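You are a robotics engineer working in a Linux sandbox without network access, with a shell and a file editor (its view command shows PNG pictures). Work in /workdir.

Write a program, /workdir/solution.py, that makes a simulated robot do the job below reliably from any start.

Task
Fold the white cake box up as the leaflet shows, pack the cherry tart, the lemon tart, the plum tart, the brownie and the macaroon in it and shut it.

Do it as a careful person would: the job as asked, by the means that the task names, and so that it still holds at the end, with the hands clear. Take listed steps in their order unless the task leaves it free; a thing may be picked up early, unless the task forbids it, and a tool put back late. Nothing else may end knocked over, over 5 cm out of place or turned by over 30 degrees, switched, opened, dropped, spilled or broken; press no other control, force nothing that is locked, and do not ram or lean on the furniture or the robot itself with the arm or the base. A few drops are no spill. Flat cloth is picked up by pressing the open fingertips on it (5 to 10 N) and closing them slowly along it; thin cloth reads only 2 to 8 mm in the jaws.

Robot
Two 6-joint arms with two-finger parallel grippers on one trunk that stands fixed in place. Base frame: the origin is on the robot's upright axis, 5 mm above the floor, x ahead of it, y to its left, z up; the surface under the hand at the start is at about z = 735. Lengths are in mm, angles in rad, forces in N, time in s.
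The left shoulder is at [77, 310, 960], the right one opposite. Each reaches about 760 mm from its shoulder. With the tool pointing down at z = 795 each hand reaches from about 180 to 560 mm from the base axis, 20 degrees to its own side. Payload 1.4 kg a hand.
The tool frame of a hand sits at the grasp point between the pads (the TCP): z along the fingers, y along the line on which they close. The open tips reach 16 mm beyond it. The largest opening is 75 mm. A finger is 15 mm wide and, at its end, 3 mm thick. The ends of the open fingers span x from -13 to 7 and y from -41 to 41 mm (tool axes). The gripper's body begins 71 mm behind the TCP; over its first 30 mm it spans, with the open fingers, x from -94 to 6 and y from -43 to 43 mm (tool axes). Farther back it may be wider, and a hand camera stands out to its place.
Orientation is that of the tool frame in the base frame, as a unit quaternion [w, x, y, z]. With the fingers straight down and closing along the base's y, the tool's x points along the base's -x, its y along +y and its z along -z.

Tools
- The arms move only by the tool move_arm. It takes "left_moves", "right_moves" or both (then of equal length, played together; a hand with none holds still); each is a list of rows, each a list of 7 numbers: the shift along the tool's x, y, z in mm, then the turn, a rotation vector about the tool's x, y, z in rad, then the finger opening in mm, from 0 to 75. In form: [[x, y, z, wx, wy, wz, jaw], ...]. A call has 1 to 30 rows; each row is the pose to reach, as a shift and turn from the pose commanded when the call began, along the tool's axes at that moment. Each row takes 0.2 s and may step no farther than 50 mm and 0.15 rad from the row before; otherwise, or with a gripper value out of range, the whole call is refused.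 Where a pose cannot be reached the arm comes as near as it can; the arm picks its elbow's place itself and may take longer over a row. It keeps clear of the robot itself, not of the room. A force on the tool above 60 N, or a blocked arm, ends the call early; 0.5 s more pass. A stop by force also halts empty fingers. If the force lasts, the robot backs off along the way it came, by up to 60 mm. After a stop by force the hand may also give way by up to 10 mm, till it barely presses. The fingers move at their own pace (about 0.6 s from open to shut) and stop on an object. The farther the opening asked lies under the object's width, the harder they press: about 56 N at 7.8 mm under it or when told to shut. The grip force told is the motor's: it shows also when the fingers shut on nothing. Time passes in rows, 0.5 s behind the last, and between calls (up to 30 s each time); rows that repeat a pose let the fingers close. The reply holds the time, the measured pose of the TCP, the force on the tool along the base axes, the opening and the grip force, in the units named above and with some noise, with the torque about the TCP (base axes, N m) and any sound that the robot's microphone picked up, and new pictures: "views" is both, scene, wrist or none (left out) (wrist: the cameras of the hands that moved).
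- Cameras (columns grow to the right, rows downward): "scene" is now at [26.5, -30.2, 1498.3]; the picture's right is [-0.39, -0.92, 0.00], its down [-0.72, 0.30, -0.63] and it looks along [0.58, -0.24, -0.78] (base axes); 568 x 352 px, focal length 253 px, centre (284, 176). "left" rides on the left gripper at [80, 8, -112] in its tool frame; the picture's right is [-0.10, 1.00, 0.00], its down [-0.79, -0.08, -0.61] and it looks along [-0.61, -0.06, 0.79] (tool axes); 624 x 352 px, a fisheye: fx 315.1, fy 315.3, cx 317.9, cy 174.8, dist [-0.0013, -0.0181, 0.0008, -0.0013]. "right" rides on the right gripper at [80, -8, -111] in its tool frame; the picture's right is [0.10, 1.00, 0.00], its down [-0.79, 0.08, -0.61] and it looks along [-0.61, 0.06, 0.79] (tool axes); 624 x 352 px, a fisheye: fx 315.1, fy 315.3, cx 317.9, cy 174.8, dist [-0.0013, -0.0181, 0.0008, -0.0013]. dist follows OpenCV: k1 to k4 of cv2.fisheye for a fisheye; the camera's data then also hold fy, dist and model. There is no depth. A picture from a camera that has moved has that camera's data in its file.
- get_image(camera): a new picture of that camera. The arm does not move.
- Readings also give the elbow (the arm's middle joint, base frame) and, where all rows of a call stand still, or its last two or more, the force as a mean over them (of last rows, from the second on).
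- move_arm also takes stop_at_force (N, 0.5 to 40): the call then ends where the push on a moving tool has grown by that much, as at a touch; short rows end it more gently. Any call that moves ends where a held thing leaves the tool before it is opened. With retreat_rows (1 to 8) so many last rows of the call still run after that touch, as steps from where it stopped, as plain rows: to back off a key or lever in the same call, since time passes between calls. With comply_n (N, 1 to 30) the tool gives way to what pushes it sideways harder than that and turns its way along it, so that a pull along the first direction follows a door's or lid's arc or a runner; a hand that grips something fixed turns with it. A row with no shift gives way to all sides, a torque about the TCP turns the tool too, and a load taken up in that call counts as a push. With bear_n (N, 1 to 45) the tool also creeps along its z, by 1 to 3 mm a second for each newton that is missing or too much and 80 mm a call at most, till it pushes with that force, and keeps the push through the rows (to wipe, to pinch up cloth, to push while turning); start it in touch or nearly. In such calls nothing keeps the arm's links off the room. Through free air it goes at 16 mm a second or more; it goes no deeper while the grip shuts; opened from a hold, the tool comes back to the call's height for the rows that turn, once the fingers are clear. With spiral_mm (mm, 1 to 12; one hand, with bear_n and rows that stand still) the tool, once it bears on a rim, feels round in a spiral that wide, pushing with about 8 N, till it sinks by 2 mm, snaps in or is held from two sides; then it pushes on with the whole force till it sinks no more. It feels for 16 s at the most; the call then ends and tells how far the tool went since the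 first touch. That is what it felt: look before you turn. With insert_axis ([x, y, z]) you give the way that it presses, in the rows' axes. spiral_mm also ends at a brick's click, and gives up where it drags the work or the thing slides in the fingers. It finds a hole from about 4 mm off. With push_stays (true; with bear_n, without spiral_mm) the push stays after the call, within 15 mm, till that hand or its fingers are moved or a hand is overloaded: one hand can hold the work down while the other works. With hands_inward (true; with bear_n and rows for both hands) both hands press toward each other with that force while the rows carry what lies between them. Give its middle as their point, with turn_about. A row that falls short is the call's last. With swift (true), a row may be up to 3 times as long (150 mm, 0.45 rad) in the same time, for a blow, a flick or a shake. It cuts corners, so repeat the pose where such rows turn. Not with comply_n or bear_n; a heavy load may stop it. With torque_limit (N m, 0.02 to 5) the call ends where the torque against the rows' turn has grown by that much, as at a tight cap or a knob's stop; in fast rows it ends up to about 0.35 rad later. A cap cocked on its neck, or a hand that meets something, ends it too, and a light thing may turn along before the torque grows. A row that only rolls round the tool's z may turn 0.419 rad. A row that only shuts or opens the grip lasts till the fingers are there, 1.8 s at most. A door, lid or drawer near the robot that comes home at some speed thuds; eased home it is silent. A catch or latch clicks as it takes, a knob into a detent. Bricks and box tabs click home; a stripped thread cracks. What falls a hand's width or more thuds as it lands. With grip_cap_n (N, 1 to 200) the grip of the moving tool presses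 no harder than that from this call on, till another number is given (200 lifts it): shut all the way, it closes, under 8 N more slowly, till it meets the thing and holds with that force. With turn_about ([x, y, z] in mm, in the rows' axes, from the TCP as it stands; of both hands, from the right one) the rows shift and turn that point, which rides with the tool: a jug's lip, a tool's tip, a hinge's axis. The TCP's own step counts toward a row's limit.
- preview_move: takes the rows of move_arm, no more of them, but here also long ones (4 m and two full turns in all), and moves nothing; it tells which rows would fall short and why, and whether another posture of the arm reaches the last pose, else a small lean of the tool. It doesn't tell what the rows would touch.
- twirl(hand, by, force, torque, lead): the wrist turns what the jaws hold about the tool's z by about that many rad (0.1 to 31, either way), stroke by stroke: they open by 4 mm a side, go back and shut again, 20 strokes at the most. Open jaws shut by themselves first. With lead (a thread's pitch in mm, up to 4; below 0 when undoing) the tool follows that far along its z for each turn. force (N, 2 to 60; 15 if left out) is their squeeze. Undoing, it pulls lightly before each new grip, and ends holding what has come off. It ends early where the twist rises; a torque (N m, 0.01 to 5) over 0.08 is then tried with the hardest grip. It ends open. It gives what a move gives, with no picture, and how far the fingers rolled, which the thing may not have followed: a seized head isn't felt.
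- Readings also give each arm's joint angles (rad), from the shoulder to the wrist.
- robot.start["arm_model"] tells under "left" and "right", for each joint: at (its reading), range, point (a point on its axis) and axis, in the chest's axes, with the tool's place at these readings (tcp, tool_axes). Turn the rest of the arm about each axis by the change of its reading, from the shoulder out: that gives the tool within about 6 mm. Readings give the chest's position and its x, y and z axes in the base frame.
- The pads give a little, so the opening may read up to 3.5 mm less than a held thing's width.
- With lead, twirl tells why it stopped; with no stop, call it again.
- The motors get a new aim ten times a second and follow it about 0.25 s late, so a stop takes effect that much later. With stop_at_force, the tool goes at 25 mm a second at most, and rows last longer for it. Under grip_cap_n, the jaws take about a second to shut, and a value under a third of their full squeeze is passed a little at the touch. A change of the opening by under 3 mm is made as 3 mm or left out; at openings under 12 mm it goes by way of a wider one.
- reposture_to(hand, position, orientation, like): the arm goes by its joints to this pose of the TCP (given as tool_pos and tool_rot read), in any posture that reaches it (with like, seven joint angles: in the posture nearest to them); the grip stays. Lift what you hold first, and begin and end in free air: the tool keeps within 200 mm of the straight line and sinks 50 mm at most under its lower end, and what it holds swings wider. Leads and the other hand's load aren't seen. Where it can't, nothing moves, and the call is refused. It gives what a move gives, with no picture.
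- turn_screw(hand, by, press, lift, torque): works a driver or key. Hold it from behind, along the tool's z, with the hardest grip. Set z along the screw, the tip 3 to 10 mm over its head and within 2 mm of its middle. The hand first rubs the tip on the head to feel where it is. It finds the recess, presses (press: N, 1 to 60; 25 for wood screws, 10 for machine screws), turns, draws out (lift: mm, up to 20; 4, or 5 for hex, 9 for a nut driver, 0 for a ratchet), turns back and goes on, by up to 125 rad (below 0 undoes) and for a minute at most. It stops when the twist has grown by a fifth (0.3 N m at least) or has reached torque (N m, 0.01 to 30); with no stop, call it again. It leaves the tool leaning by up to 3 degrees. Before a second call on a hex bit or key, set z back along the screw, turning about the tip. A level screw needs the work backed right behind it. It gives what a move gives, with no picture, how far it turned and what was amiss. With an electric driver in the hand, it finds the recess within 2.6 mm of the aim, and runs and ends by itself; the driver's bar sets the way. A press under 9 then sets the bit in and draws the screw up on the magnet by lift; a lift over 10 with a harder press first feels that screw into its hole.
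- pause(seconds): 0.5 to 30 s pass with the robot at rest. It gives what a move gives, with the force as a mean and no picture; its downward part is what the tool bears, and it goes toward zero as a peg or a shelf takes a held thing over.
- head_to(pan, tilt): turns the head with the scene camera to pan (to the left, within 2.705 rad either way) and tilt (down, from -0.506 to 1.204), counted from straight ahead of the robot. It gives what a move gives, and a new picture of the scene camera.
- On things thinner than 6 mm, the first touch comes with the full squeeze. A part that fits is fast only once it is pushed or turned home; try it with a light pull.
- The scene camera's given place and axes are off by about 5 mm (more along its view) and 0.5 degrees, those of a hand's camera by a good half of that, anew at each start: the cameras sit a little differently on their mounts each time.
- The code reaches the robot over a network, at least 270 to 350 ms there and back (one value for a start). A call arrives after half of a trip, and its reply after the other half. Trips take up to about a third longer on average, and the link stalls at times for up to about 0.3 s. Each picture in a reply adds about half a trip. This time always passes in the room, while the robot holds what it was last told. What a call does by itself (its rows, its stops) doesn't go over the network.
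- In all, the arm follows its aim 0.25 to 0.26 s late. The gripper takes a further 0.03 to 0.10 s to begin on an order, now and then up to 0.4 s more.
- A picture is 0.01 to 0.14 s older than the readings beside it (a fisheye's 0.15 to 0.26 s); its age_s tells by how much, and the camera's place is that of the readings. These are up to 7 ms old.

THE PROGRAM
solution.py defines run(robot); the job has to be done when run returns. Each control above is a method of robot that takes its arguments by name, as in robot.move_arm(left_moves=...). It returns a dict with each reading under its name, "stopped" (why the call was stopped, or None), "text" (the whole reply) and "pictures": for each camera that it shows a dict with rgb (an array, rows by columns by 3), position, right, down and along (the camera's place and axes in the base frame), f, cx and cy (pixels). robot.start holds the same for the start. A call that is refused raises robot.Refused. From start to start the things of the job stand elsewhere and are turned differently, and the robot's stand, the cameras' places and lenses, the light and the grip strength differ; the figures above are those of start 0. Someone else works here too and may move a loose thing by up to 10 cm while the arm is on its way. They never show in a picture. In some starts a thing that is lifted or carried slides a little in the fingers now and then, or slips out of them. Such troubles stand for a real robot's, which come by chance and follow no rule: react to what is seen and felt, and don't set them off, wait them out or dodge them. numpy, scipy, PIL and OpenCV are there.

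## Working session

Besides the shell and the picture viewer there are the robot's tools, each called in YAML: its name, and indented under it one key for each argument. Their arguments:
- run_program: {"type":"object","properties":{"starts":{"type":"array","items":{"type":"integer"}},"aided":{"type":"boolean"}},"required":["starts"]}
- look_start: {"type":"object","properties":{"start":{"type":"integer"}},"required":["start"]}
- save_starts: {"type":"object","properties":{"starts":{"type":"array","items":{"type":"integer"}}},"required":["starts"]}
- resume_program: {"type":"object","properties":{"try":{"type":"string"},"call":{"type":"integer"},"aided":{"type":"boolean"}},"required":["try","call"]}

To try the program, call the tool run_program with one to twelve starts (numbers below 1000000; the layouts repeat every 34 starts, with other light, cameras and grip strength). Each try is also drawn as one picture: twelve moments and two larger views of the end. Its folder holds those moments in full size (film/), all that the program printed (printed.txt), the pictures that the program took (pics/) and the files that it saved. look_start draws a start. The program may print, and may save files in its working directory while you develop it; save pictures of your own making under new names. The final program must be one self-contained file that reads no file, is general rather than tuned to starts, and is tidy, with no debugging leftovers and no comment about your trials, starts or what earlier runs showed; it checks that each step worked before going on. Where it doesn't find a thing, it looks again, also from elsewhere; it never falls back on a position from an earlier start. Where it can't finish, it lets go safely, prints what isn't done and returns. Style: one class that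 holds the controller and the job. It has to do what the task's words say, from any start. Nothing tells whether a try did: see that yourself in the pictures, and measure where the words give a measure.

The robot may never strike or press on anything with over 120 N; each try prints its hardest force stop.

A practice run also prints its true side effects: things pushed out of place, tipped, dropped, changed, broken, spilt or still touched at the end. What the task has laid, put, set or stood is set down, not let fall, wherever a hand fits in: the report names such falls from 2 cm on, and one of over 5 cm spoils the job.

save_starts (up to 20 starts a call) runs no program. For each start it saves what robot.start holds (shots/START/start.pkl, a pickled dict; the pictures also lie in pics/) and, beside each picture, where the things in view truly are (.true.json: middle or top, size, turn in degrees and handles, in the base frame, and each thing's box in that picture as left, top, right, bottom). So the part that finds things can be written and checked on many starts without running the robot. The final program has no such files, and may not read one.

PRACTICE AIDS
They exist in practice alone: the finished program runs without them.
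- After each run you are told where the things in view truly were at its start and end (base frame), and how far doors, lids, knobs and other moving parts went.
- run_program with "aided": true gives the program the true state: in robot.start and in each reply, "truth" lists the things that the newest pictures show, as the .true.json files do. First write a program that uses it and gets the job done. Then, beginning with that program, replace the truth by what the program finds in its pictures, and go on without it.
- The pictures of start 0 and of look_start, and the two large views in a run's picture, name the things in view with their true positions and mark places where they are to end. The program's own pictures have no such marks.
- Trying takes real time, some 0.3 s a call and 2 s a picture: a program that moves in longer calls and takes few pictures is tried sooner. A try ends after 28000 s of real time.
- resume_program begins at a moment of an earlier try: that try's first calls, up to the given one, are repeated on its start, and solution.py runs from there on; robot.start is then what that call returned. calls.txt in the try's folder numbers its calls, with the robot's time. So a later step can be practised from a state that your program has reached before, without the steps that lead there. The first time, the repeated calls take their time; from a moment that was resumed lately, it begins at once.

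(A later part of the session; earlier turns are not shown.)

```bash
cd /workdir && ls dev runs | head -100 && cat dev/exp.py && cat dev/mk.sh
```

```text
dev:
an1.py
an2.py
an3.py
an4.py
an5.py
an_arms.py
base0.py
cam.py
dbg.py
earsim.py
exp.py
exp_arms.py
exp_click.py
exp_horn.py
exp_lift.py
exp_lift2.py
exp_pack.py
exp_roll.py
exp_stroke.py
exp_stroke2.py
fake.py
kin.py
lib.py
lp.py
mk.sh
mont.py
old_p1.txt
ortho.py
p0_head.py
p1_arm.py
p2_see.py
p3_fold.py
reach.py
vis.py

runs:
003_start2
004_start2
005_start2
006_start2
007_start2
008_start20
009_start20
010_start20
011_start20
012_start20
013_start20
014_start20
015_start20
016_start20
017_start13
017_start2
017_start20
018_start20
019_start20
020_start20
021_start29
021_start5
022_start18
023_start20
024_start5
025_start5
026_start5
027_start5
028_start5
029_start5
030_start5
031_start5
032_start5
033_start5
034_start5
035_start5
036_start5
037_start5
038_start5
039_start5
040_start5
041_start5
042_start5
043_start5
044_start5
045_start5
def earways(s,name,st,end,tilt=0):
    su,sv=np.sign(PANELS[name][1]); side=PANELS[name][0]
    def at(inset,dv,out,z=12): return s.astride(s.crease(side,-su*sv*(83.2+dv)),st,inset,tilt,float(inset+out),z)
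    P=np.array([(-16,36,28),(2,36,10),(20,30,10),(33,5,9),(28,-18,4),(end-1.5,-28,1.5)])
    fine=lambda P:np.linspace(P[:-1],P[1:],4,axis=1)[:,1:].reshape(-1,3)
    return at(*P[0],60),[at(*P[0])]+[at(*p) for p in fine(P)],[at(*p) for p in fine(np.array([P[-1],(30,-24,1),(52,-20,1)]))]+[at(52,-20,10),at(52,-20,10,60)]
def lift(s):
    Dev.quiet=True; sync(s); h='right'; go=partial(goh,s,h)
    for name,f in(('bearR',1),('bearL',-1)):
        st=Stance(h,f,0,20-10*f); above,sweep,away=earways(s,name,st,8); print(name,s.room(h,[above]+sweep[::4]+away[-1:],np.zeros((0,3))))
        r=s.travel(h,above.pose,above.jaw,hold=2,views='wrist'); sync(s,r); above,sweep,away=earways(s,name,st,8)
        go('half',*sweep[:10]); go('pinch',*sweep[10:],grip=10,hold=5); print('   w',s.reading['right_gripper_width'],s.tangles()); go('away',*away,grip=200); print('  ',s.tangles())
    sync(s)
    p=partial(wingway,s,'wingR',1,35,a=86)
    s.travel(h,p(0,30,45).pose,30)
    go('pinch',p(0,30),p(0,0),hold=4,grip=40)
    for a,b in((0,58),): go('lift',*[p(b,0) for b in np.linspace(a,b,7)])
    print('clear',s.clearance(h,s.goal[h],np.zeros((0,3))))
    go('lower',*[p(b,0) for b in np.linspace(58,30,5)])
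    go('open',p(30,24),p(30,24),p(30,24,50),grip=200,hold=2)
    sync(s); print('released',s.ncall)
    if FAKE(s): s.loosen(back=(18,1),lid=(0,1))
    st=Stance(h,-1,0,20); q=partial(pushway,s,st); b,l=s.angle('back'),s.angle('lid')
    for t in(-50,-60,-70): print(t,[round(s.ease(h,q(b,l,d,t))) for b,l,d in((10,0,190),(10,0,150),(45,30,150),(70,10,20),(90,0,-8))])
    s.travel(h,q(b,l,190,-60,off=28).pose,0)
    go('under',q(b,l,148,-60,off=18),q(b,l,148,-60))
    go('arc',*[q(*x,148,-60) for x in np.linspace([b,l],[50,22],6)])
    go('slide',*[q(*x,-60) for x in np.linspace([50,22,148],[68,8,10],6)])
    go('push',*[q(*x,-60) for x in np.linspace([68,8,10],[90,5,-6],6)],q(90,5,-6,-60,f=4))
    go('back',q(50,5,10,-60),q(40,5,120,-60,off=15))
ITEMS=(('cherry tart',46,(-30,36)),('lemon tart',46,(30,36)),('plum tart',46,(-55,-26)),('brownie',40,(0,-26)),('macaroon',42,(55,-26)))
def grasp(p,heading,pitch,jaw):
    R=about(UP,heading)@about([0,1,0],pitch)@np.diag([1.,-1,-1]); return Way(pose(R,p)@pose(p=-TIP+[0,0,5]),float(jaw))
def pack(s):
    Dev.quiet=True; sync(s); h='left'
    w=s.goal[h]; s.move(left=[w._replace(push=w.push/5),Way(w.pose),Way(pose(p=[-20,40,90])@w.pose)],right=[pushway(s,Stance('right',-1,0,20),40,0,150,-60,30,off=40)],speed=100)
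    for name,width,uv in ITEMS:
        t=s.truth[name]; p=np.array([*t['centre'][:2],t['foot_top_z'][0]+12]); hd=(t['yaw']-135)%90+135 if name=='brownie' else 180
        q=apply(s.box(),[*uv,3+12]); g=lambda p,z,hd,jaw: grasp(p+z*UP,hd,25,jaw)
        r=s.travel(h,g(p,60,hd,66).pose,66,hold=2,views='wrist')
        t=s.truth[name]; p[:2]=t['centre'][:2]; hd=(t['yaw']-135)%90+135 if name=='brownie' else 180
        r=s.move(left=[g(p,60,hd,66),g(p,0,hd,66)],speed=80,hold=1); r=s.move(left=[g(p,0,hd,0)],hold=8,grip=2.5,views='wrist'); print(s.ncall,name,r['left_gripper_width'],r['left_grasp_force'],s.truth[name]['centre'],p)
        r=s.move(left=[g(p,48,hd,0),g(q,57,160,0)],speed=120,hold=1,views='wrist')
        r=s.move(left=[g(q,8,160,0),g(q,-1,160,0)._replace(speed=25)],speed=80,hold=1,views='wrist'); print('   down',r['left_gripper_width'],s.truth[name]['centre'],q,r['left_ft_force'])
        r=s.move(left=[g(q,0,160,width+12)]*5+[g(q,70,160,width+12)],speed=100,hold=1,views='wrist'); print('   left',s.truth[name]['centre'],s.truth[name]['tilt'],s.tbox())
    print('packed',s.ncall)

def shut(s):
    sync(s); h='right'; go=partial(goh,s,h); gl=partial(goh,s,'left')
    if FAKE(s): s.loosen(back=(35,1),lid=(0,1))
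    F=s.crease('front',0)
    fork=lambda sz,jaw=31,force=(0,0),lean=35: tipway(F,1,8,1,sz,lean,jaw,force)
    r=s.travel('left',fork((-32,60)).pose,31,hold=2,views='wrist'); sync(s,r); F=s.crease('front',0)
    gl('post',fork((-32,6)),fork((-30,0))._replace(speed=30),fork((-30,1.5),force=(0,-15)),grip=200); where(s,'left',F,'post')
    B=s.crease('back',0); b,l=s.angle('back'),s.angle('lid')
    up=lambda p,lean=60,force=(0,0): tipway(B,-1,12,-1,(-p[0],p[1]),lean,75,force)
    low=lambda p,lean=60,force=(0,0): tipway(B,-1,12,1,(-p[0],p[1]),lean,75,force)
    go('touch',up(190*E(b-8)))
    go('arc',*[up(r*E(a)) for r,a in np.linspace((190,b-8),(170,62),6)],*[up(r*E(a)) for r,a in np.linspace((170,62),(80,90),6)])
    go('over',low((18,8),force=(1.5,0)),low((4,5),force=(2,-1.5)),low((4,2),force=(2,-4))._replace(speed=30),low((4,2),force=(2,-18))); where(s,h,B,'back')
    gl('up',fork((-32,4)),fork((-34,60)),fork((-25,112))); sync(s); print('ready',s.ncall)
def tuck(s):
    sync(s); gl=partial(goh,s,'left'); F=s.crease('front',0); B=s.crease('back',0)
    fork=lambda sz,jaw=31,force=(0,0),lean=35: tipway(F,1,8,1,sz,lean,jaw,force)
    def L(phi,f,r=24): return np.array([173,42.5])+163*D(phi)+r*D(phi-f)+1.5*D(phi-f+90)
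    def g(tag,*w,**k): gl(tag,*w,**k); where(s,'left',F,'   ')
    f=s.angle('flap')
    g('land',*[fork(L(p,f)-[2,0]) for p in (40,32,24,17)])
    g('push',fork(L(17,85),force=(2,-.5)),fork((17,64),force=(4,-1)))
    g('down',fork((17,47),force=(4,-1)))
    g('in',fork((6,47),18),hold=4)
    g('home',fork((-8,38),34),fork((-9,24),36),fork((-9,21),36,force=(0,-3)))
    g('off',fork((-10,24),36),fork((-50,90),36),hold=5)
    w=s.goal['right']; goh(s,'right','off',Way(w.pose),Way(pose(p=s.box()[:3,:3]@[0,30,80])@w.pose),hold=10)
def exp(s):
    Dev.quiet=True; sync(s); h='right'
    fold(s,'flap',112,55); print('creased',s.ncall)
    if FAKE(s): s.x[CREASE['flap']]=60
    shift(s,'right',(420,-70),180,1,8)
    s.travel(h,wingway(s,'wingR',1,35,0,30,45).pose,30)
    hold(s,'left',(-25,-25),axes(s,-30,(10,-30)),20)
    lift(s); pack(s); shut(s); tuck(s)
#!/bin/bash
# mk.sh [expfile] [run folder, call number to resume after]
cd /workdir; cat dev/p[0-9]*_*.py dev/dbg.py > dev/lib.py; cat dev/lib.py ${1:-dev/exp.py} > solution.py
if [ -n "$2" ]; then python3 - "$2" "$3" >> solution.py <<'P'
import sys,pickle,base64,zlib
L=pickle.load(open(sys.argv[1]+'/log.pkl','rb')); e=[e for _,_,e in L if e and e['n']==int(sys.argv[2])+1][0]
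print('STATE=%r'%base64.b64encode(zlib.compress(pickle.dumps(e['pre']))))
P
fi
python3 -c "import solution"
```

```bash
cd /workdir && cat dev/p0_head.py dev/p1_arm.py
```

```text
"""Folds the cake box as its leaflet shows, packs the five pastries in it and shuts it.

Lengths are in mm and poses are 4x4 matrices. The box frame has its origin on the table under the
middle of the box's floor, u towards the box's right side, v towards its back and z up.
"""
from collections import namedtuple
from functools import partial

import cv2
import numpy as np
from scipy.spatial import ConvexHull
from scipy.spatial.distance import cdist
from scipy.spatial.transform import Rotation

HANDS = ('left', 'right')
OTHER = {'left': 'right', 'right': 'left'}
UP = np.array([0., 0., 1.])


def rotation(vector):
    return cv2.Rodrigues(np.asarray(vector, float))[0]


def rotvec(matrix):
    return Rotation.from_matrix(matrix).as_rotvec()


def unit(v):
    v = np.asarray(v, float)
    return v / (np.linalg.norm(v, axis=-1, keepdims=True) + 1e-12)


def about(axis, degrees):
    return rotation(unit(axis) * np.radians(degrees))


def pose(R=np.eye(3), p=(0, 0, 0)):
    M = np.eye(4)
    M[:3, :3], M[:3, 3] = R, p
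    return M


def inverse(M):
    return pose(M[:3, :3].T, -M[:3, :3].T @ M[:3, 3])


def apply(M, points):
    return np.asarray(points, float) @ M[:3, :3].T + M[:3, 3]


def nudged(M, twist):
    """The pose shifted by twist[:3] and turned on the spot by twist[3:]."""
    return pose(rotation(twist[3:]) @ M[:3, :3], M[:3, 3] + twist[:3])


def gap(A, B):
    """The twist that nudges pose A into pose B."""
    return np.r_[B[:3, 3] - A[:3, 3], rotvec(B[:3, :3] @ A[:3, :3].T)]


def inside(polygon, points):
    a = np.asarray(polygon, float)
    b = np.roll(a, -1, 0)
    x, y = points[:, 0, None], points[:, 1, None]
    cross = (b[:, 0] - a[:, 0]) * (y - a[:, 1]) / (b[:, 1] - a[:, 1] + 1e-12) + a[:, 0]
    return (((a[:, 1] > y) != (b[:, 1] > y)) & (x < cross)).sum(1) % 2 == 1


def project(picture, points):
    """Pixels of points that are given in the camera's own frame."""
    x, y, z = points[..., 0], points[..., 1], points[..., 2]
    if picture.get('model') == 'fisheye':
        r = np.hypot(x, y) + 1e-9
        angle = np.arctan2(r, z)
        scale = angle * np.polyval([*picture['dist'][::-1], 1], np.minimum(angle, 1.4) ** 2) / r
    else:
        scale = 1 / np.maximum(z, 1.)
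    return np.stack([picture['cx'] + picture['f'] * scale * x,
                     picture['cy'] + picture.get('fy', picture['f']) * scale * y], -1)


def rays(picture, pixels):
    """Unit rays through pixels, in the camera's own frame."""
    pixels = np.asarray(pixels, float)
    x = (pixels[..., 0] - picture['cx']) / picture['f']
    y = (pixels[..., 1] - picture['cy']) / picture.get('fy', picture['f'])
    if picture.get('model') != 'fisheye':
        return unit(np.stack([x, y, np.ones_like(x)], -1))
    angle = r = np.hypot(x, y) + 1e-9
    for _ in range(6):
        angle = r / np.polyval([*picture['dist'][::-1], 1], angle ** 2)
    return np.stack([np.sin(angle) * x / r, np.sin(angle) * y / r, np.cos(angle)], -1)


def sample(image, pixels):
    pixels = np.asarray(pixels, np.float32)
    return cv2.remap(image, pixels[..., 0], pixels[..., 1], cv2.INTER_LINEAR, borderMode=cv2.BORDER_REPLICATE)


def corners(low, high):
    return np.array([[x, y, z] for x in (low[0], high[0]) for y in (low[1], high[1]) for z in (low[2], high[2])], float)


def filled(vertices):
    """Points along the edges of a convex body."""
    pairs = np.unique(np.sort(ConvexHull(vertices).simplices[:, [[0, 1], [1, 2], [2, 0]]].reshape(-1, 2)), axis=0)
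    return np.unique(np.vstack([np.linspace(a, b, int(np.linalg.norm(b - a) / 18) + 2) for a, b in vertices[pairs]]), axis=0)


def blank_panels():
    """name: (parent, point on the crease, direction away from the crease, outline), on the flat blank."""
    def both(half):
        return half + [(-u, v) for u, v in half[::-1]]

    panels = {
        'floor': (None, None, None, both([(96.5, -86.5), (96.5, 86.5)])),
        'front': ('floor', (0, -86.5), (0, -1), both([(97.7, -127.7), (97.7, -86.5)])),
        'top': ('front', (0, -127.7), (0, -1), both([(93.7, -134.5), (93.7, -127.7)])),
        'inner': ('top', (0, -134.5), (0, -1), both([(37.5, -173.4), (37.5, -176.1), (72, -176.1), (72, -173.4),
                                                     (91.7, -173.4), (93, -134.5)])),
        'back': ('floor', (0, 86.5), (0, 1), both([(96.5, 86.5), (96.5, 127.5)])),
        'lid': ('back', (0, 127.5), (0, 1), both([(92.3, 127.5), (92.3, 290.5)])),
        'flap': ('lid', (0, 290.5), (0, 1), both([(86.2, 290.5), (75.2, 323.5)]))}
    for name, s in (('R', 1), ('L', -1)):
        def mirrored(points):
            return [(s * u, v) for u, v in points][::s]

        panels['side' + name] = ('floor', (s * 96.5, 0), (s, 0), mirrored(
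            [(96.5, -83.2), (137.5, -83.2), (137.5, 83.2), (96.5, 83.2)]))
        panels['fear' + name] = ('side' + name, (s * 117, -83.2), (0, -1), mirrored(
            [(99.8, -135.3), (124.3, -135.3), (135.4, -117.5), (135.4, -83.2), (99.8, -83.2)]))
        panels['bear' + name] = ('side' + name, (s * 117, 83.2), (0, 1), mirrored(
            [(99.5, 83.2), (135.4, 83.2), (135.4, 112.7), (124.3, 130.8), (99.5, 130.8)]))
        panels['wing' + name] = ('lid', (s * 92.3, 209), (s, 0), mirrored(
            [(92.3, 132), (102, 135.8), (111, 145.2), (118.3, 155.8), (124.8, 170), (124.8, 271), (92.3, 284)]))
    return panels


CARD = 3.
PANELS = blank_panels()
NAMES = list(PANELS)
LENGTH = {name: ((np.array(outline) - point) @ away).max() for name, (_, point, away, outline) in PANELS.items() if point}
LENGTH['inner'] = 39.
SLOTS = [[(s * 36.5, -77.6), (s * 72.8, -77.6), (s * 72.8, -81.4), (s * 36.5, -81.4)][::s] for s in (1, -1)]

# The right arm at zero angles, from the chest; the left one is its mirror image.
AXIS_POINTS = np.array([[60, -300, 0], [80, -300, 0], [80, -300, 264], [20, -300, 509], [20, -300, 583],
                        [20, -300, 583]], float)
AXES = np.array([[0, 0, 1], [0, 1, 0], [0, 1, 0], [0, 1, 0], [1, 0, 0], [0, 1, 0]], float)
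TOOL = pose(about([1, 0, 0], -90), [64, -133.7, 583])
MIRROR = {'right': np.eye(4), 'left': np.diag([1., -1, 1, 1])}
SPAN = np.array([[-2.58, -1.53, .3, -1.535, .04, -2.055], [3.01, 2.05, 3.05, 1.535, 3.1, 2.055]])
STIFFNESS = np.array([68, 68, 68, 8.5, 8.5, 8.5]) * 1000
JOINT_LAG = np.array([.005, .011, .010, .008, .008, .008])

# In the tool frame: one finger with the jaws shut, the rest of the hand, and the end of the fingers.
FINGER = np.array([[6.5, 0, 16], [6.5, 2.5, 16], [-5.5, 0, 16], [-5.5, 2.5, 16], [7, 0, -66], [7, 25, -66],
                   [7, 25, -50], [7, 8, -12], [-56, 0, -36], [-56, 20, -40], [-94, 0, -55], [-94, 25, -55]], float)
BODY = [corners((-94, -45, -100), (7, 45, -62)), corners((-78, -34, -190), (-10, 34, -100)),
        corners((-10, -22, -126), (95, 22, -98))]
FILLED = [filled(part) for part in [FINGER] + BODY]
TIP = np.array([.5, 0, 16])

# A waypoint: true pose, jaw opening, the push to exert there (force and moment) and speed in mm a second.
Way = namedtuple('Way', 'pose jaw push speed', defaults=(None, np.zeros(6), None))

# How a hand stands to a crease: which way round, where along it, and how far it leans to its camera's side.
Stance = namedtuple('Stance', 'hand flip along pitch')

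# A stroke presses this hard (N) and rolls this far. A crease keeps the share SET of what it was bent beyond
# FLEX, and counts as flat below FLAT (degrees).
PRESS, TILT, SET, FLEX, FLAT = 24., 32., .62, 14., 8.

# The two sweeps that turn an ear in: where an upright finger braces, how far that place moves inward for each
# degree that the finger leans to the side wall, and the headings and openings of the jaws.
EAR_SWEEPS = [((69, 57), .3, [(26, 75.), (54, 67), (73, 53), (93, 32)]),
              ((68, 33), .58, [(52, 75.), (70, 68), (83, 54), (88, 36), (89, 16)])]

# Layout of the filter's state: the box's pose, each arm's joint offsets and remaining pose error,
# the scene camera's pose error and the angles of the creases (degrees).
BOX = slice(0, 6)
OFFSETS = {'left': slice(6, 12), 'right': slice(18, 24)}
SLACK = {'left': slice(12, 18), 'right': slice(24, 30), 'scene': slice(30, 36)}
CREASE = {name: 35 + i for i, name in enumerate(NAMES) if i}
SLACK_SD = np.array([1.5, 1.5, 1.5, .006, .006, .006])


class Trouble(Exception):
    """A step that could not be done."""


class CakeBoxPacker:
    def __init__(self, robot):
        self.robot = robot
        self.reading = dict(robot.start)
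        self.chest = np.array([0, 0, robot.start['chest position'][2]])
        self.mount = {hand: np.zeros(3) for hand in HANDS}
        self.x = np.zeros(35 + len(NAMES))
        offsets = [.015, .025, .025, .035, .035, .05]
        self.P = np.diag(np.r_[[300, 300, 12, .001, .001, 2], offsets, SLACK_SD, offsets, SLACK_SD,
                               [5, 5, 7, .009, .009, .009], [.01] * (len(NAMES) - 1)] ** 2)
        self.x[2] = 742.
        self.aim, self.goal = {}, {}
        for hand in HANDS:
            self.aim[hand], self.goal[hand] = self.joints(hand), Way(self.tool(hand), 75.)
        self.rims = self.rim_points()
        self.skin = self.skin_points()
        self.hulls = [ConvexHull(part).equations for part in [FINGER] + BODY]
        self.scenery = {}

    # ------------------------------------------------------------------ kinematics

    def forward(self, hand, q):
        """The tool's pose at these joint angles, the Jacobian, and a point on each joint's axis."""
        R, t = np.eye(3), self.chest
        points, axes = np.empty((6, 3)), np.empty((6, 3))
        for i in range(6):
            points[i], axes[i] = R @ AXIS_POINTS[i] + t, R @ AXES[i]
            R = R @ rotation(AXES[i] * q[i])
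            t = points[i] - R @ AXIS_POINTS[i]
        mirror = MIRROR[hand]
        tool = mirror @ pose(R, t) @ TOOL @ mirror
        points, axes = apply(mirror, points), apply(mirror, axes) * mirror[1, 1]
        return tool, np.vstack([np.cross(axes, tool[:3, 3] - points).T, axes.T]), points

    def solve(self, hand, target, leeway=0.):
        """The joint readings that truly put the tool at the target; None if there are none."""
        M = MIRROR[hand] @ nudged(target, -self.x[SLACK[hand]]) @ MIRROR[hand] @ inverse(TOOL)
        wrist = apply(M, AXIS_POINTS[5]) - self.chest - AXIS_POINTS[0]
        swing = np.arctan2(wrist[1], wrist[0])
        R = rotation(-swing * UP) @ M[:3, :3]
        pitch, bend, roll = np.arctan2(R[0, 1], R[2, 1]), np.arccos(np.clip(R[1, 1], -1, 1)), np.arctan2(R[1, 0], -R[1, 2])
        pitch = (pitch + np.pi / 2) % (2 * np.pi) - np.pi / 2
        out, up = np.hypot(*wrist[:2]) - 20 - 74 * np.sin(pitch), wrist[2] - 74 * np.cos(pitch)
        upper, fore, kink = 264., np.hypot(60, 245), np.arctan2(60, 245)
        cosine = (out ** 2 + up ** 2 - upper ** 2 - fore ** 2) / (2 * upper * fore)
        if abs(cosine) > 1:
            return None
        elbow = np.arccos(cosine)
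        shoulder = np.arctan2(out, up) - np.arctan2(fore * np.sin(elbow), upper + fore * cosine)
        q = np.array([swing, shoulder, elbow + kink, pitch - shoulder - elbow - kink, bend, roll]) - self.x[OFFSETS[hand]]
        return q if np.all((q > SPAN[0] - leeway) & (q < SPAN[1] + leeway)) else None

    def joints(self, hand):
        return np.delete(self.reading[hand + '_joint angles'], 2)

    def read_tool(self, hand):
        return pose(self.forward(hand, self.joints(hand))[0][:3, :3], self.reading[hand + '_tool_pos'])

    def tool(self, hand, x=None):
        """Where the tool truly is, as far as the filter knows."""
        x = self.x if x is None else x
        q = self.joints(hand)
        bent = gap(self.forward(hand, q)[0], self.forward(hand, q + x[OFFSETS[hand]])[0])
        return nudged(nudged(self.read_tool(hand), bent), x[SLACK[hand]])

    # ------------------------------------------------------------------ motion

    def call(self, name, **arguments):
        before = {hand: self.read_tool(hand) for hand in HANDS}
        reply = getattr(self.robot, name)(**arguments)
        self.reading.update(reply)
        for hand in HANDS:
            moved = gap(before[hand], self.read_tool(hand))
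            keep = np.exp(-np.linalg.norm(moved[:3]) / 200 - np.linalg.norm(moved[3:]))
            part = SLACK[hand]
            self.x[part] *= keep
            self.P[part] *= keep
            self.P[:, part] *= keep
            self.P[part, part] += np.diag((1 - keep ** 2) * SLACK_SD ** 2)
        return reply

    def rows(self, hand, ways, speed):
        """Waypoints cut into steps of one row each."""
        rows, here = [], self.goal[hand]
        for way in ways:
            way = way._replace(jaw=here.jaw if way.jaw is None else way.jaw)
            twist, stride = gap(here.pose, way.pose), .2 * (way.speed or speed)
            count = int(np.ceil(max(np.linalg.norm(twist[:3]) / min(stride, 40), np.abs(way.push - here.push)[:3].max() / 8,
                                    np.linalg.norm(twist[3:]) / min(.12, stride / 120), 1)))
            rows += [Way(nudged(here.pose, twist * share), way.jaw, here.push + (way.push - here.push) * share)
                     for share in np.arange(1, count + 1) / count]
            here = way
        return rows

    def sprung(self, hand, q, push):
        """The command under which the soft joints rest at q and exert the push."""
        return q + push @ self.forward(hand, q)[1] / STIFFNESS if push.any() else q

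    def aims(self, hand, rows):
        """The joint angles to command for the rows, each joint led by its friction."""
        aims, at, lead = [], self.joints(hand), 0.
        for row in rows:
            q = self.solve(hand, row.pose, leeway=.1)
            if q is None:
                raise Trouble(f'the {hand} arm cannot reach a pose')
            want = np.clip((q - at) / .003, -1, 1)
            lead = np.where(np.abs(want) > .1, want, .6 * lead)
            at = np.clip(at, q + (lead - 1) * JOINT_LAG, q + (lead + 1) * JOINT_LAG)
            aims.append(self.sprung(hand, q, row.push) + lead * JOINT_LAG)
        return np.clip(aims, SPAN[0] + .004, SPAN[1] - .004)

    def move(self, speed=200., hold=0, views=None, grip=None, **ways):
        """Takes one or both hands through their waypoints, and holds the last for some rows."""
        rows = {hand: self.rows(hand, way, speed) for hand, way in ways.items()}
        count = max(map(len, rows.values())) + hold
        rows = {hand: own + own[-1:] * (count - len(own)) for hand, own in rows.items()}
        aims = {hand: np.vstack([self.aim[hand], self.aims(hand, own)]) for hand, own in rows.items()}
        poses = {hand: [self.forward(hand, q)[0] for q in own] for hand, own in aims.items()}
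        places = [0.]
        for k in range(count):
            size = np.max([np.linalg.norm(gap(own[k], own[k + 1]).reshape(2, 3), axis=1) / [48, .144] for own in poses.values()])
            places += list(np.linspace(k, k + 1, int(size) + 2)[1:])
        for first in range(1, len(places), 30):
            part = places[first:first + 30]
            arguments = {'views': views} if views and part[-1] == count else {}
            if grip:
                arguments['grip_cap_n'] = grip
            sent = {hand: np.transpose([np.interp(part, range(count + 1), own) for own in aims[hand].T]) for hand in rows}
            for hand in rows:
                back = inverse(self.forward(hand, self.aim[hand])[0])
                moves = [back @ self.forward(hand, q)[0] for q in sent[hand]]
                arguments[hand + '_moves'] = [[*map(float, M[:3, 3]), *map(float, rotvec(M[:3, :3])),
                                               float(rows[hand][int(np.ceil(place)) - 1].jaw)] for M, place in zip(moves, part)]
            reply = self.call('move_arm', **arguments)
            for hand in rows:
                self.aim[hand], self.goal[hand] = sent[hand][-1], rows[hand][int(np.ceil(part[-1])) - 1]
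            if reply['stopped'] or 'out of reach' in reply['text']:
                for hand in rows:
                    self.aim[hand], self.goal[hand] = self.joints(hand), Way(self.tool(hand), self.goal[hand].jaw)
                raise Trouble(f"a move ended early ({reply['stopped'] or 'out of reach'})")
        return reply

    # ------------------------------------------------------------------ keeping clear

    @staticmethod
    def skin_points():
        """Points all over the flat blank, for each panel."""
        skin = {}
        for name, (_, _, _, outline) in PANELS.items():
            low, high = np.min(outline, 0) + .5, np.max(outline, 0) - .5
            grid = np.stack(np.meshgrid(*(np.linspace(a, b, int((b - a) / 11) + 2) for a, b in zip(low, high))), -1)
            grid = grid.reshape(-1, 2)[inside(outline, grid.reshape(-1, 2))]
            skin[name] = np.c_[grid, np.full(len(grid), CARD / 2)]
        return skin

    def box_points(self, x=None):
        box = self.box(x)
        return np.vstack([apply(box @ M, self.skin[name]) for name, M in self.panel_poses(x).items()])

    def arm_points(self, hand, way=None):
        """Points all over a hand and points along its arm's links: as they are now, or at a waypoint."""
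        q = self.joints(hand) if way is None else self.solve(hand, way.pose, leeway=.1)
        tool, _, joints = self.forward(hand, q + self.x[OFFSETS[hand]])
        finger = FILLED[0] + [0, (way or self.goal[hand]).jaw / 2, 0]
        return (apply(tool, np.vstack([finger, finger * [1, -1, 1], *FILLED[1:]])),
                np.linspace(joints[1:4], joints[2:5], 6).reshape(-1, 3))

    def clearance(self, hand, way, points, other=None):
        """How far a hand and its arm stay from the points, the trunk and the other arm (at a waypoint, if given)."""
        q = self.solve(hand, way.pose, leeway=.1)
        if q is None:
            return -1000.
        other_parts, other_links = self.arm_points(OTHER[hand], other)
        local = apply(inverse(way.pose), np.vstack([points, other_parts]))
        local = local[np.abs(local - [0, 0, -87]).max(1) < 170]
        finger = np.c_[local[:, 0], np.abs(local[:, 1]) - way.jaw / 2, local[:, 2]]
        room = [(own @ hull[:, :3].T + hull[:, 3]).max(1).min(initial=60)
                for own, hull in zip([finger] + [local] * len(BODY), self.hulls)]
        parts, links = self.arm_points(hand, way)
        high = points[points[:, 2] > links[:, 2].min() - 110]
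        room += [cdist(links, high).min(initial=110) - 50, cdist(links, other_links).min() - 100,
                 cdist(links, other_parts).min() - 55, cdist(parts, other_links).min() - 55]
        parts = apply(self.forward(hand, self.sprung(hand, q, way.push))[0], np.vstack(self.hand_parts(way.jaw)))
        room.append(np.maximum(parts[:, 0] - 178, np.minimum(parts[:, 2] - self.chest[2] + 50, parts[:, 0] - 110)).min())
        return min(room)

    def ease(self, hand, way):
        """How far a waypoint lies inside the arm's reach, roughly in mm."""
        q = self.solve(hand, way.pose)
        if q is None:
            return -1000.
        both = np.array([q, self.sprung(hand, q, way.push)])
        return 300 * (np.minimum(both - SPAN[0], SPAN[1] - both) - [.03, .03, .12, .03, .08, .03]).min()

    def room(self, hand, ways, points, other=None):
        """The least clearance and ease along some waypoints."""
        least = min(self.ease(hand, way) for way in ways)
        return least if least < 0 else min(least, *(self.clearance(hand, way, points, other) for way in ways))

    def obstacles(self, box=True):
        points = np.vstack([np.zeros((0, 3)), *self.scenery.values(), *([self.box_points()] if box else [])])
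        return points[points[:, 2] > self.x[2] + 6]

    def lifted(self, hand, M, height):
        """The pose raised, and drawn in towards the shoulder as far as its reach needs."""
        inward = unit((apply(MIRROR[hand], AXIS_POINTS[0]) - M[:3, 3]) * [1, 1, 0])
        for shift in (0, 1, -1, 2, -2, 3, 4, 6):
            raised = pose(p=height * (UP + shift * inward / 8)) @ M
            if not height or self.ease(hand, Way(raised)) > 0:
                return raised
        return None

    def route(self, hand, target, jaw):
        """Waypoints up, across and down to the target that keep as clear of everything as can be."""
        here, points, routes = self.goal[hand], self.obstacles(), []
        for level in self.x[2] + np.array([45, 90, 140, 200, 260, 320]):
            ends = [self.lifted(hand, M, max(0., level - M[2, 3])) for M in (here.pose, target)]
            a, b = (None if M is None else self.solve(hand, M, leeway=.1) for M in ends)
            if a is None or b is None:
                continue
            across = [Way(nudged(self.forward(hand, q + self.x[OFFSETS[hand]])[0], self.x[SLACK[hand]]), jaw)
                      for q in np.linspace(a, b, int(np.abs(b - a).max() / .08) + 2)]
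            lowest = min(apply(way.pose, np.vstack(self.hand_parts(jaw)))[:, 2].min() for way in across) - self.x[2]
            room = min(lowest, *(self.clearance(hand, way, points) for way in across))
            routes.append((room, [Way(ends[0], here.jaw), *across[1:], Way(target, jaw, speed=120)]))
            if room > 18:
                break
        room, ways = max(routes, key=lambda route: route[0], default=(-1, None))
        if room < 0:
            raise Trouble(f'there is no clear way for the {hand} hand')
        return ways

    def travel(self, hand, target, jaw=None, **options):
        jaw = self.goal[hand].jaw if jaw is None else jaw
        return self.move(**{hand: self.route(hand, target, jaw)}, **options)

    @staticmethod
    def downward(hand, point, roll=0., lean=0.):
        """Axes of a hand over a point: its camera turned by roll from the shoulder's side, its fingers leaning away."""
        out = unit((point - apply(MIRROR[hand], AXIS_POINTS[0])) * [1, 1, 0])
        across = np.cross(UP, out)
        return about(across, -lean) @ about(UP, roll) @ np.array([-out, across, -UP]).T

    def vantage(self, hand, point, distance, rolls=(0, 40, -40, 80, -80)):
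        """A clear pose from which the hand's camera sees the point, just above the fingertips."""
        points = self.obstacles()
        for lean in (0, 15, -15, 30, 45):
            for roll in rolls:
                R = self.downward(hand, point, roll, lean)
                M = pose(R, point - R @ ([80, 0, -112] + distance * unit([-.45, 0, 1])))
                if self.room(hand, [Way(M, 75.)], points) > 12:
                    return M
        raise Trouble(f'the {hand} camera cannot be brought to look at a place')
```

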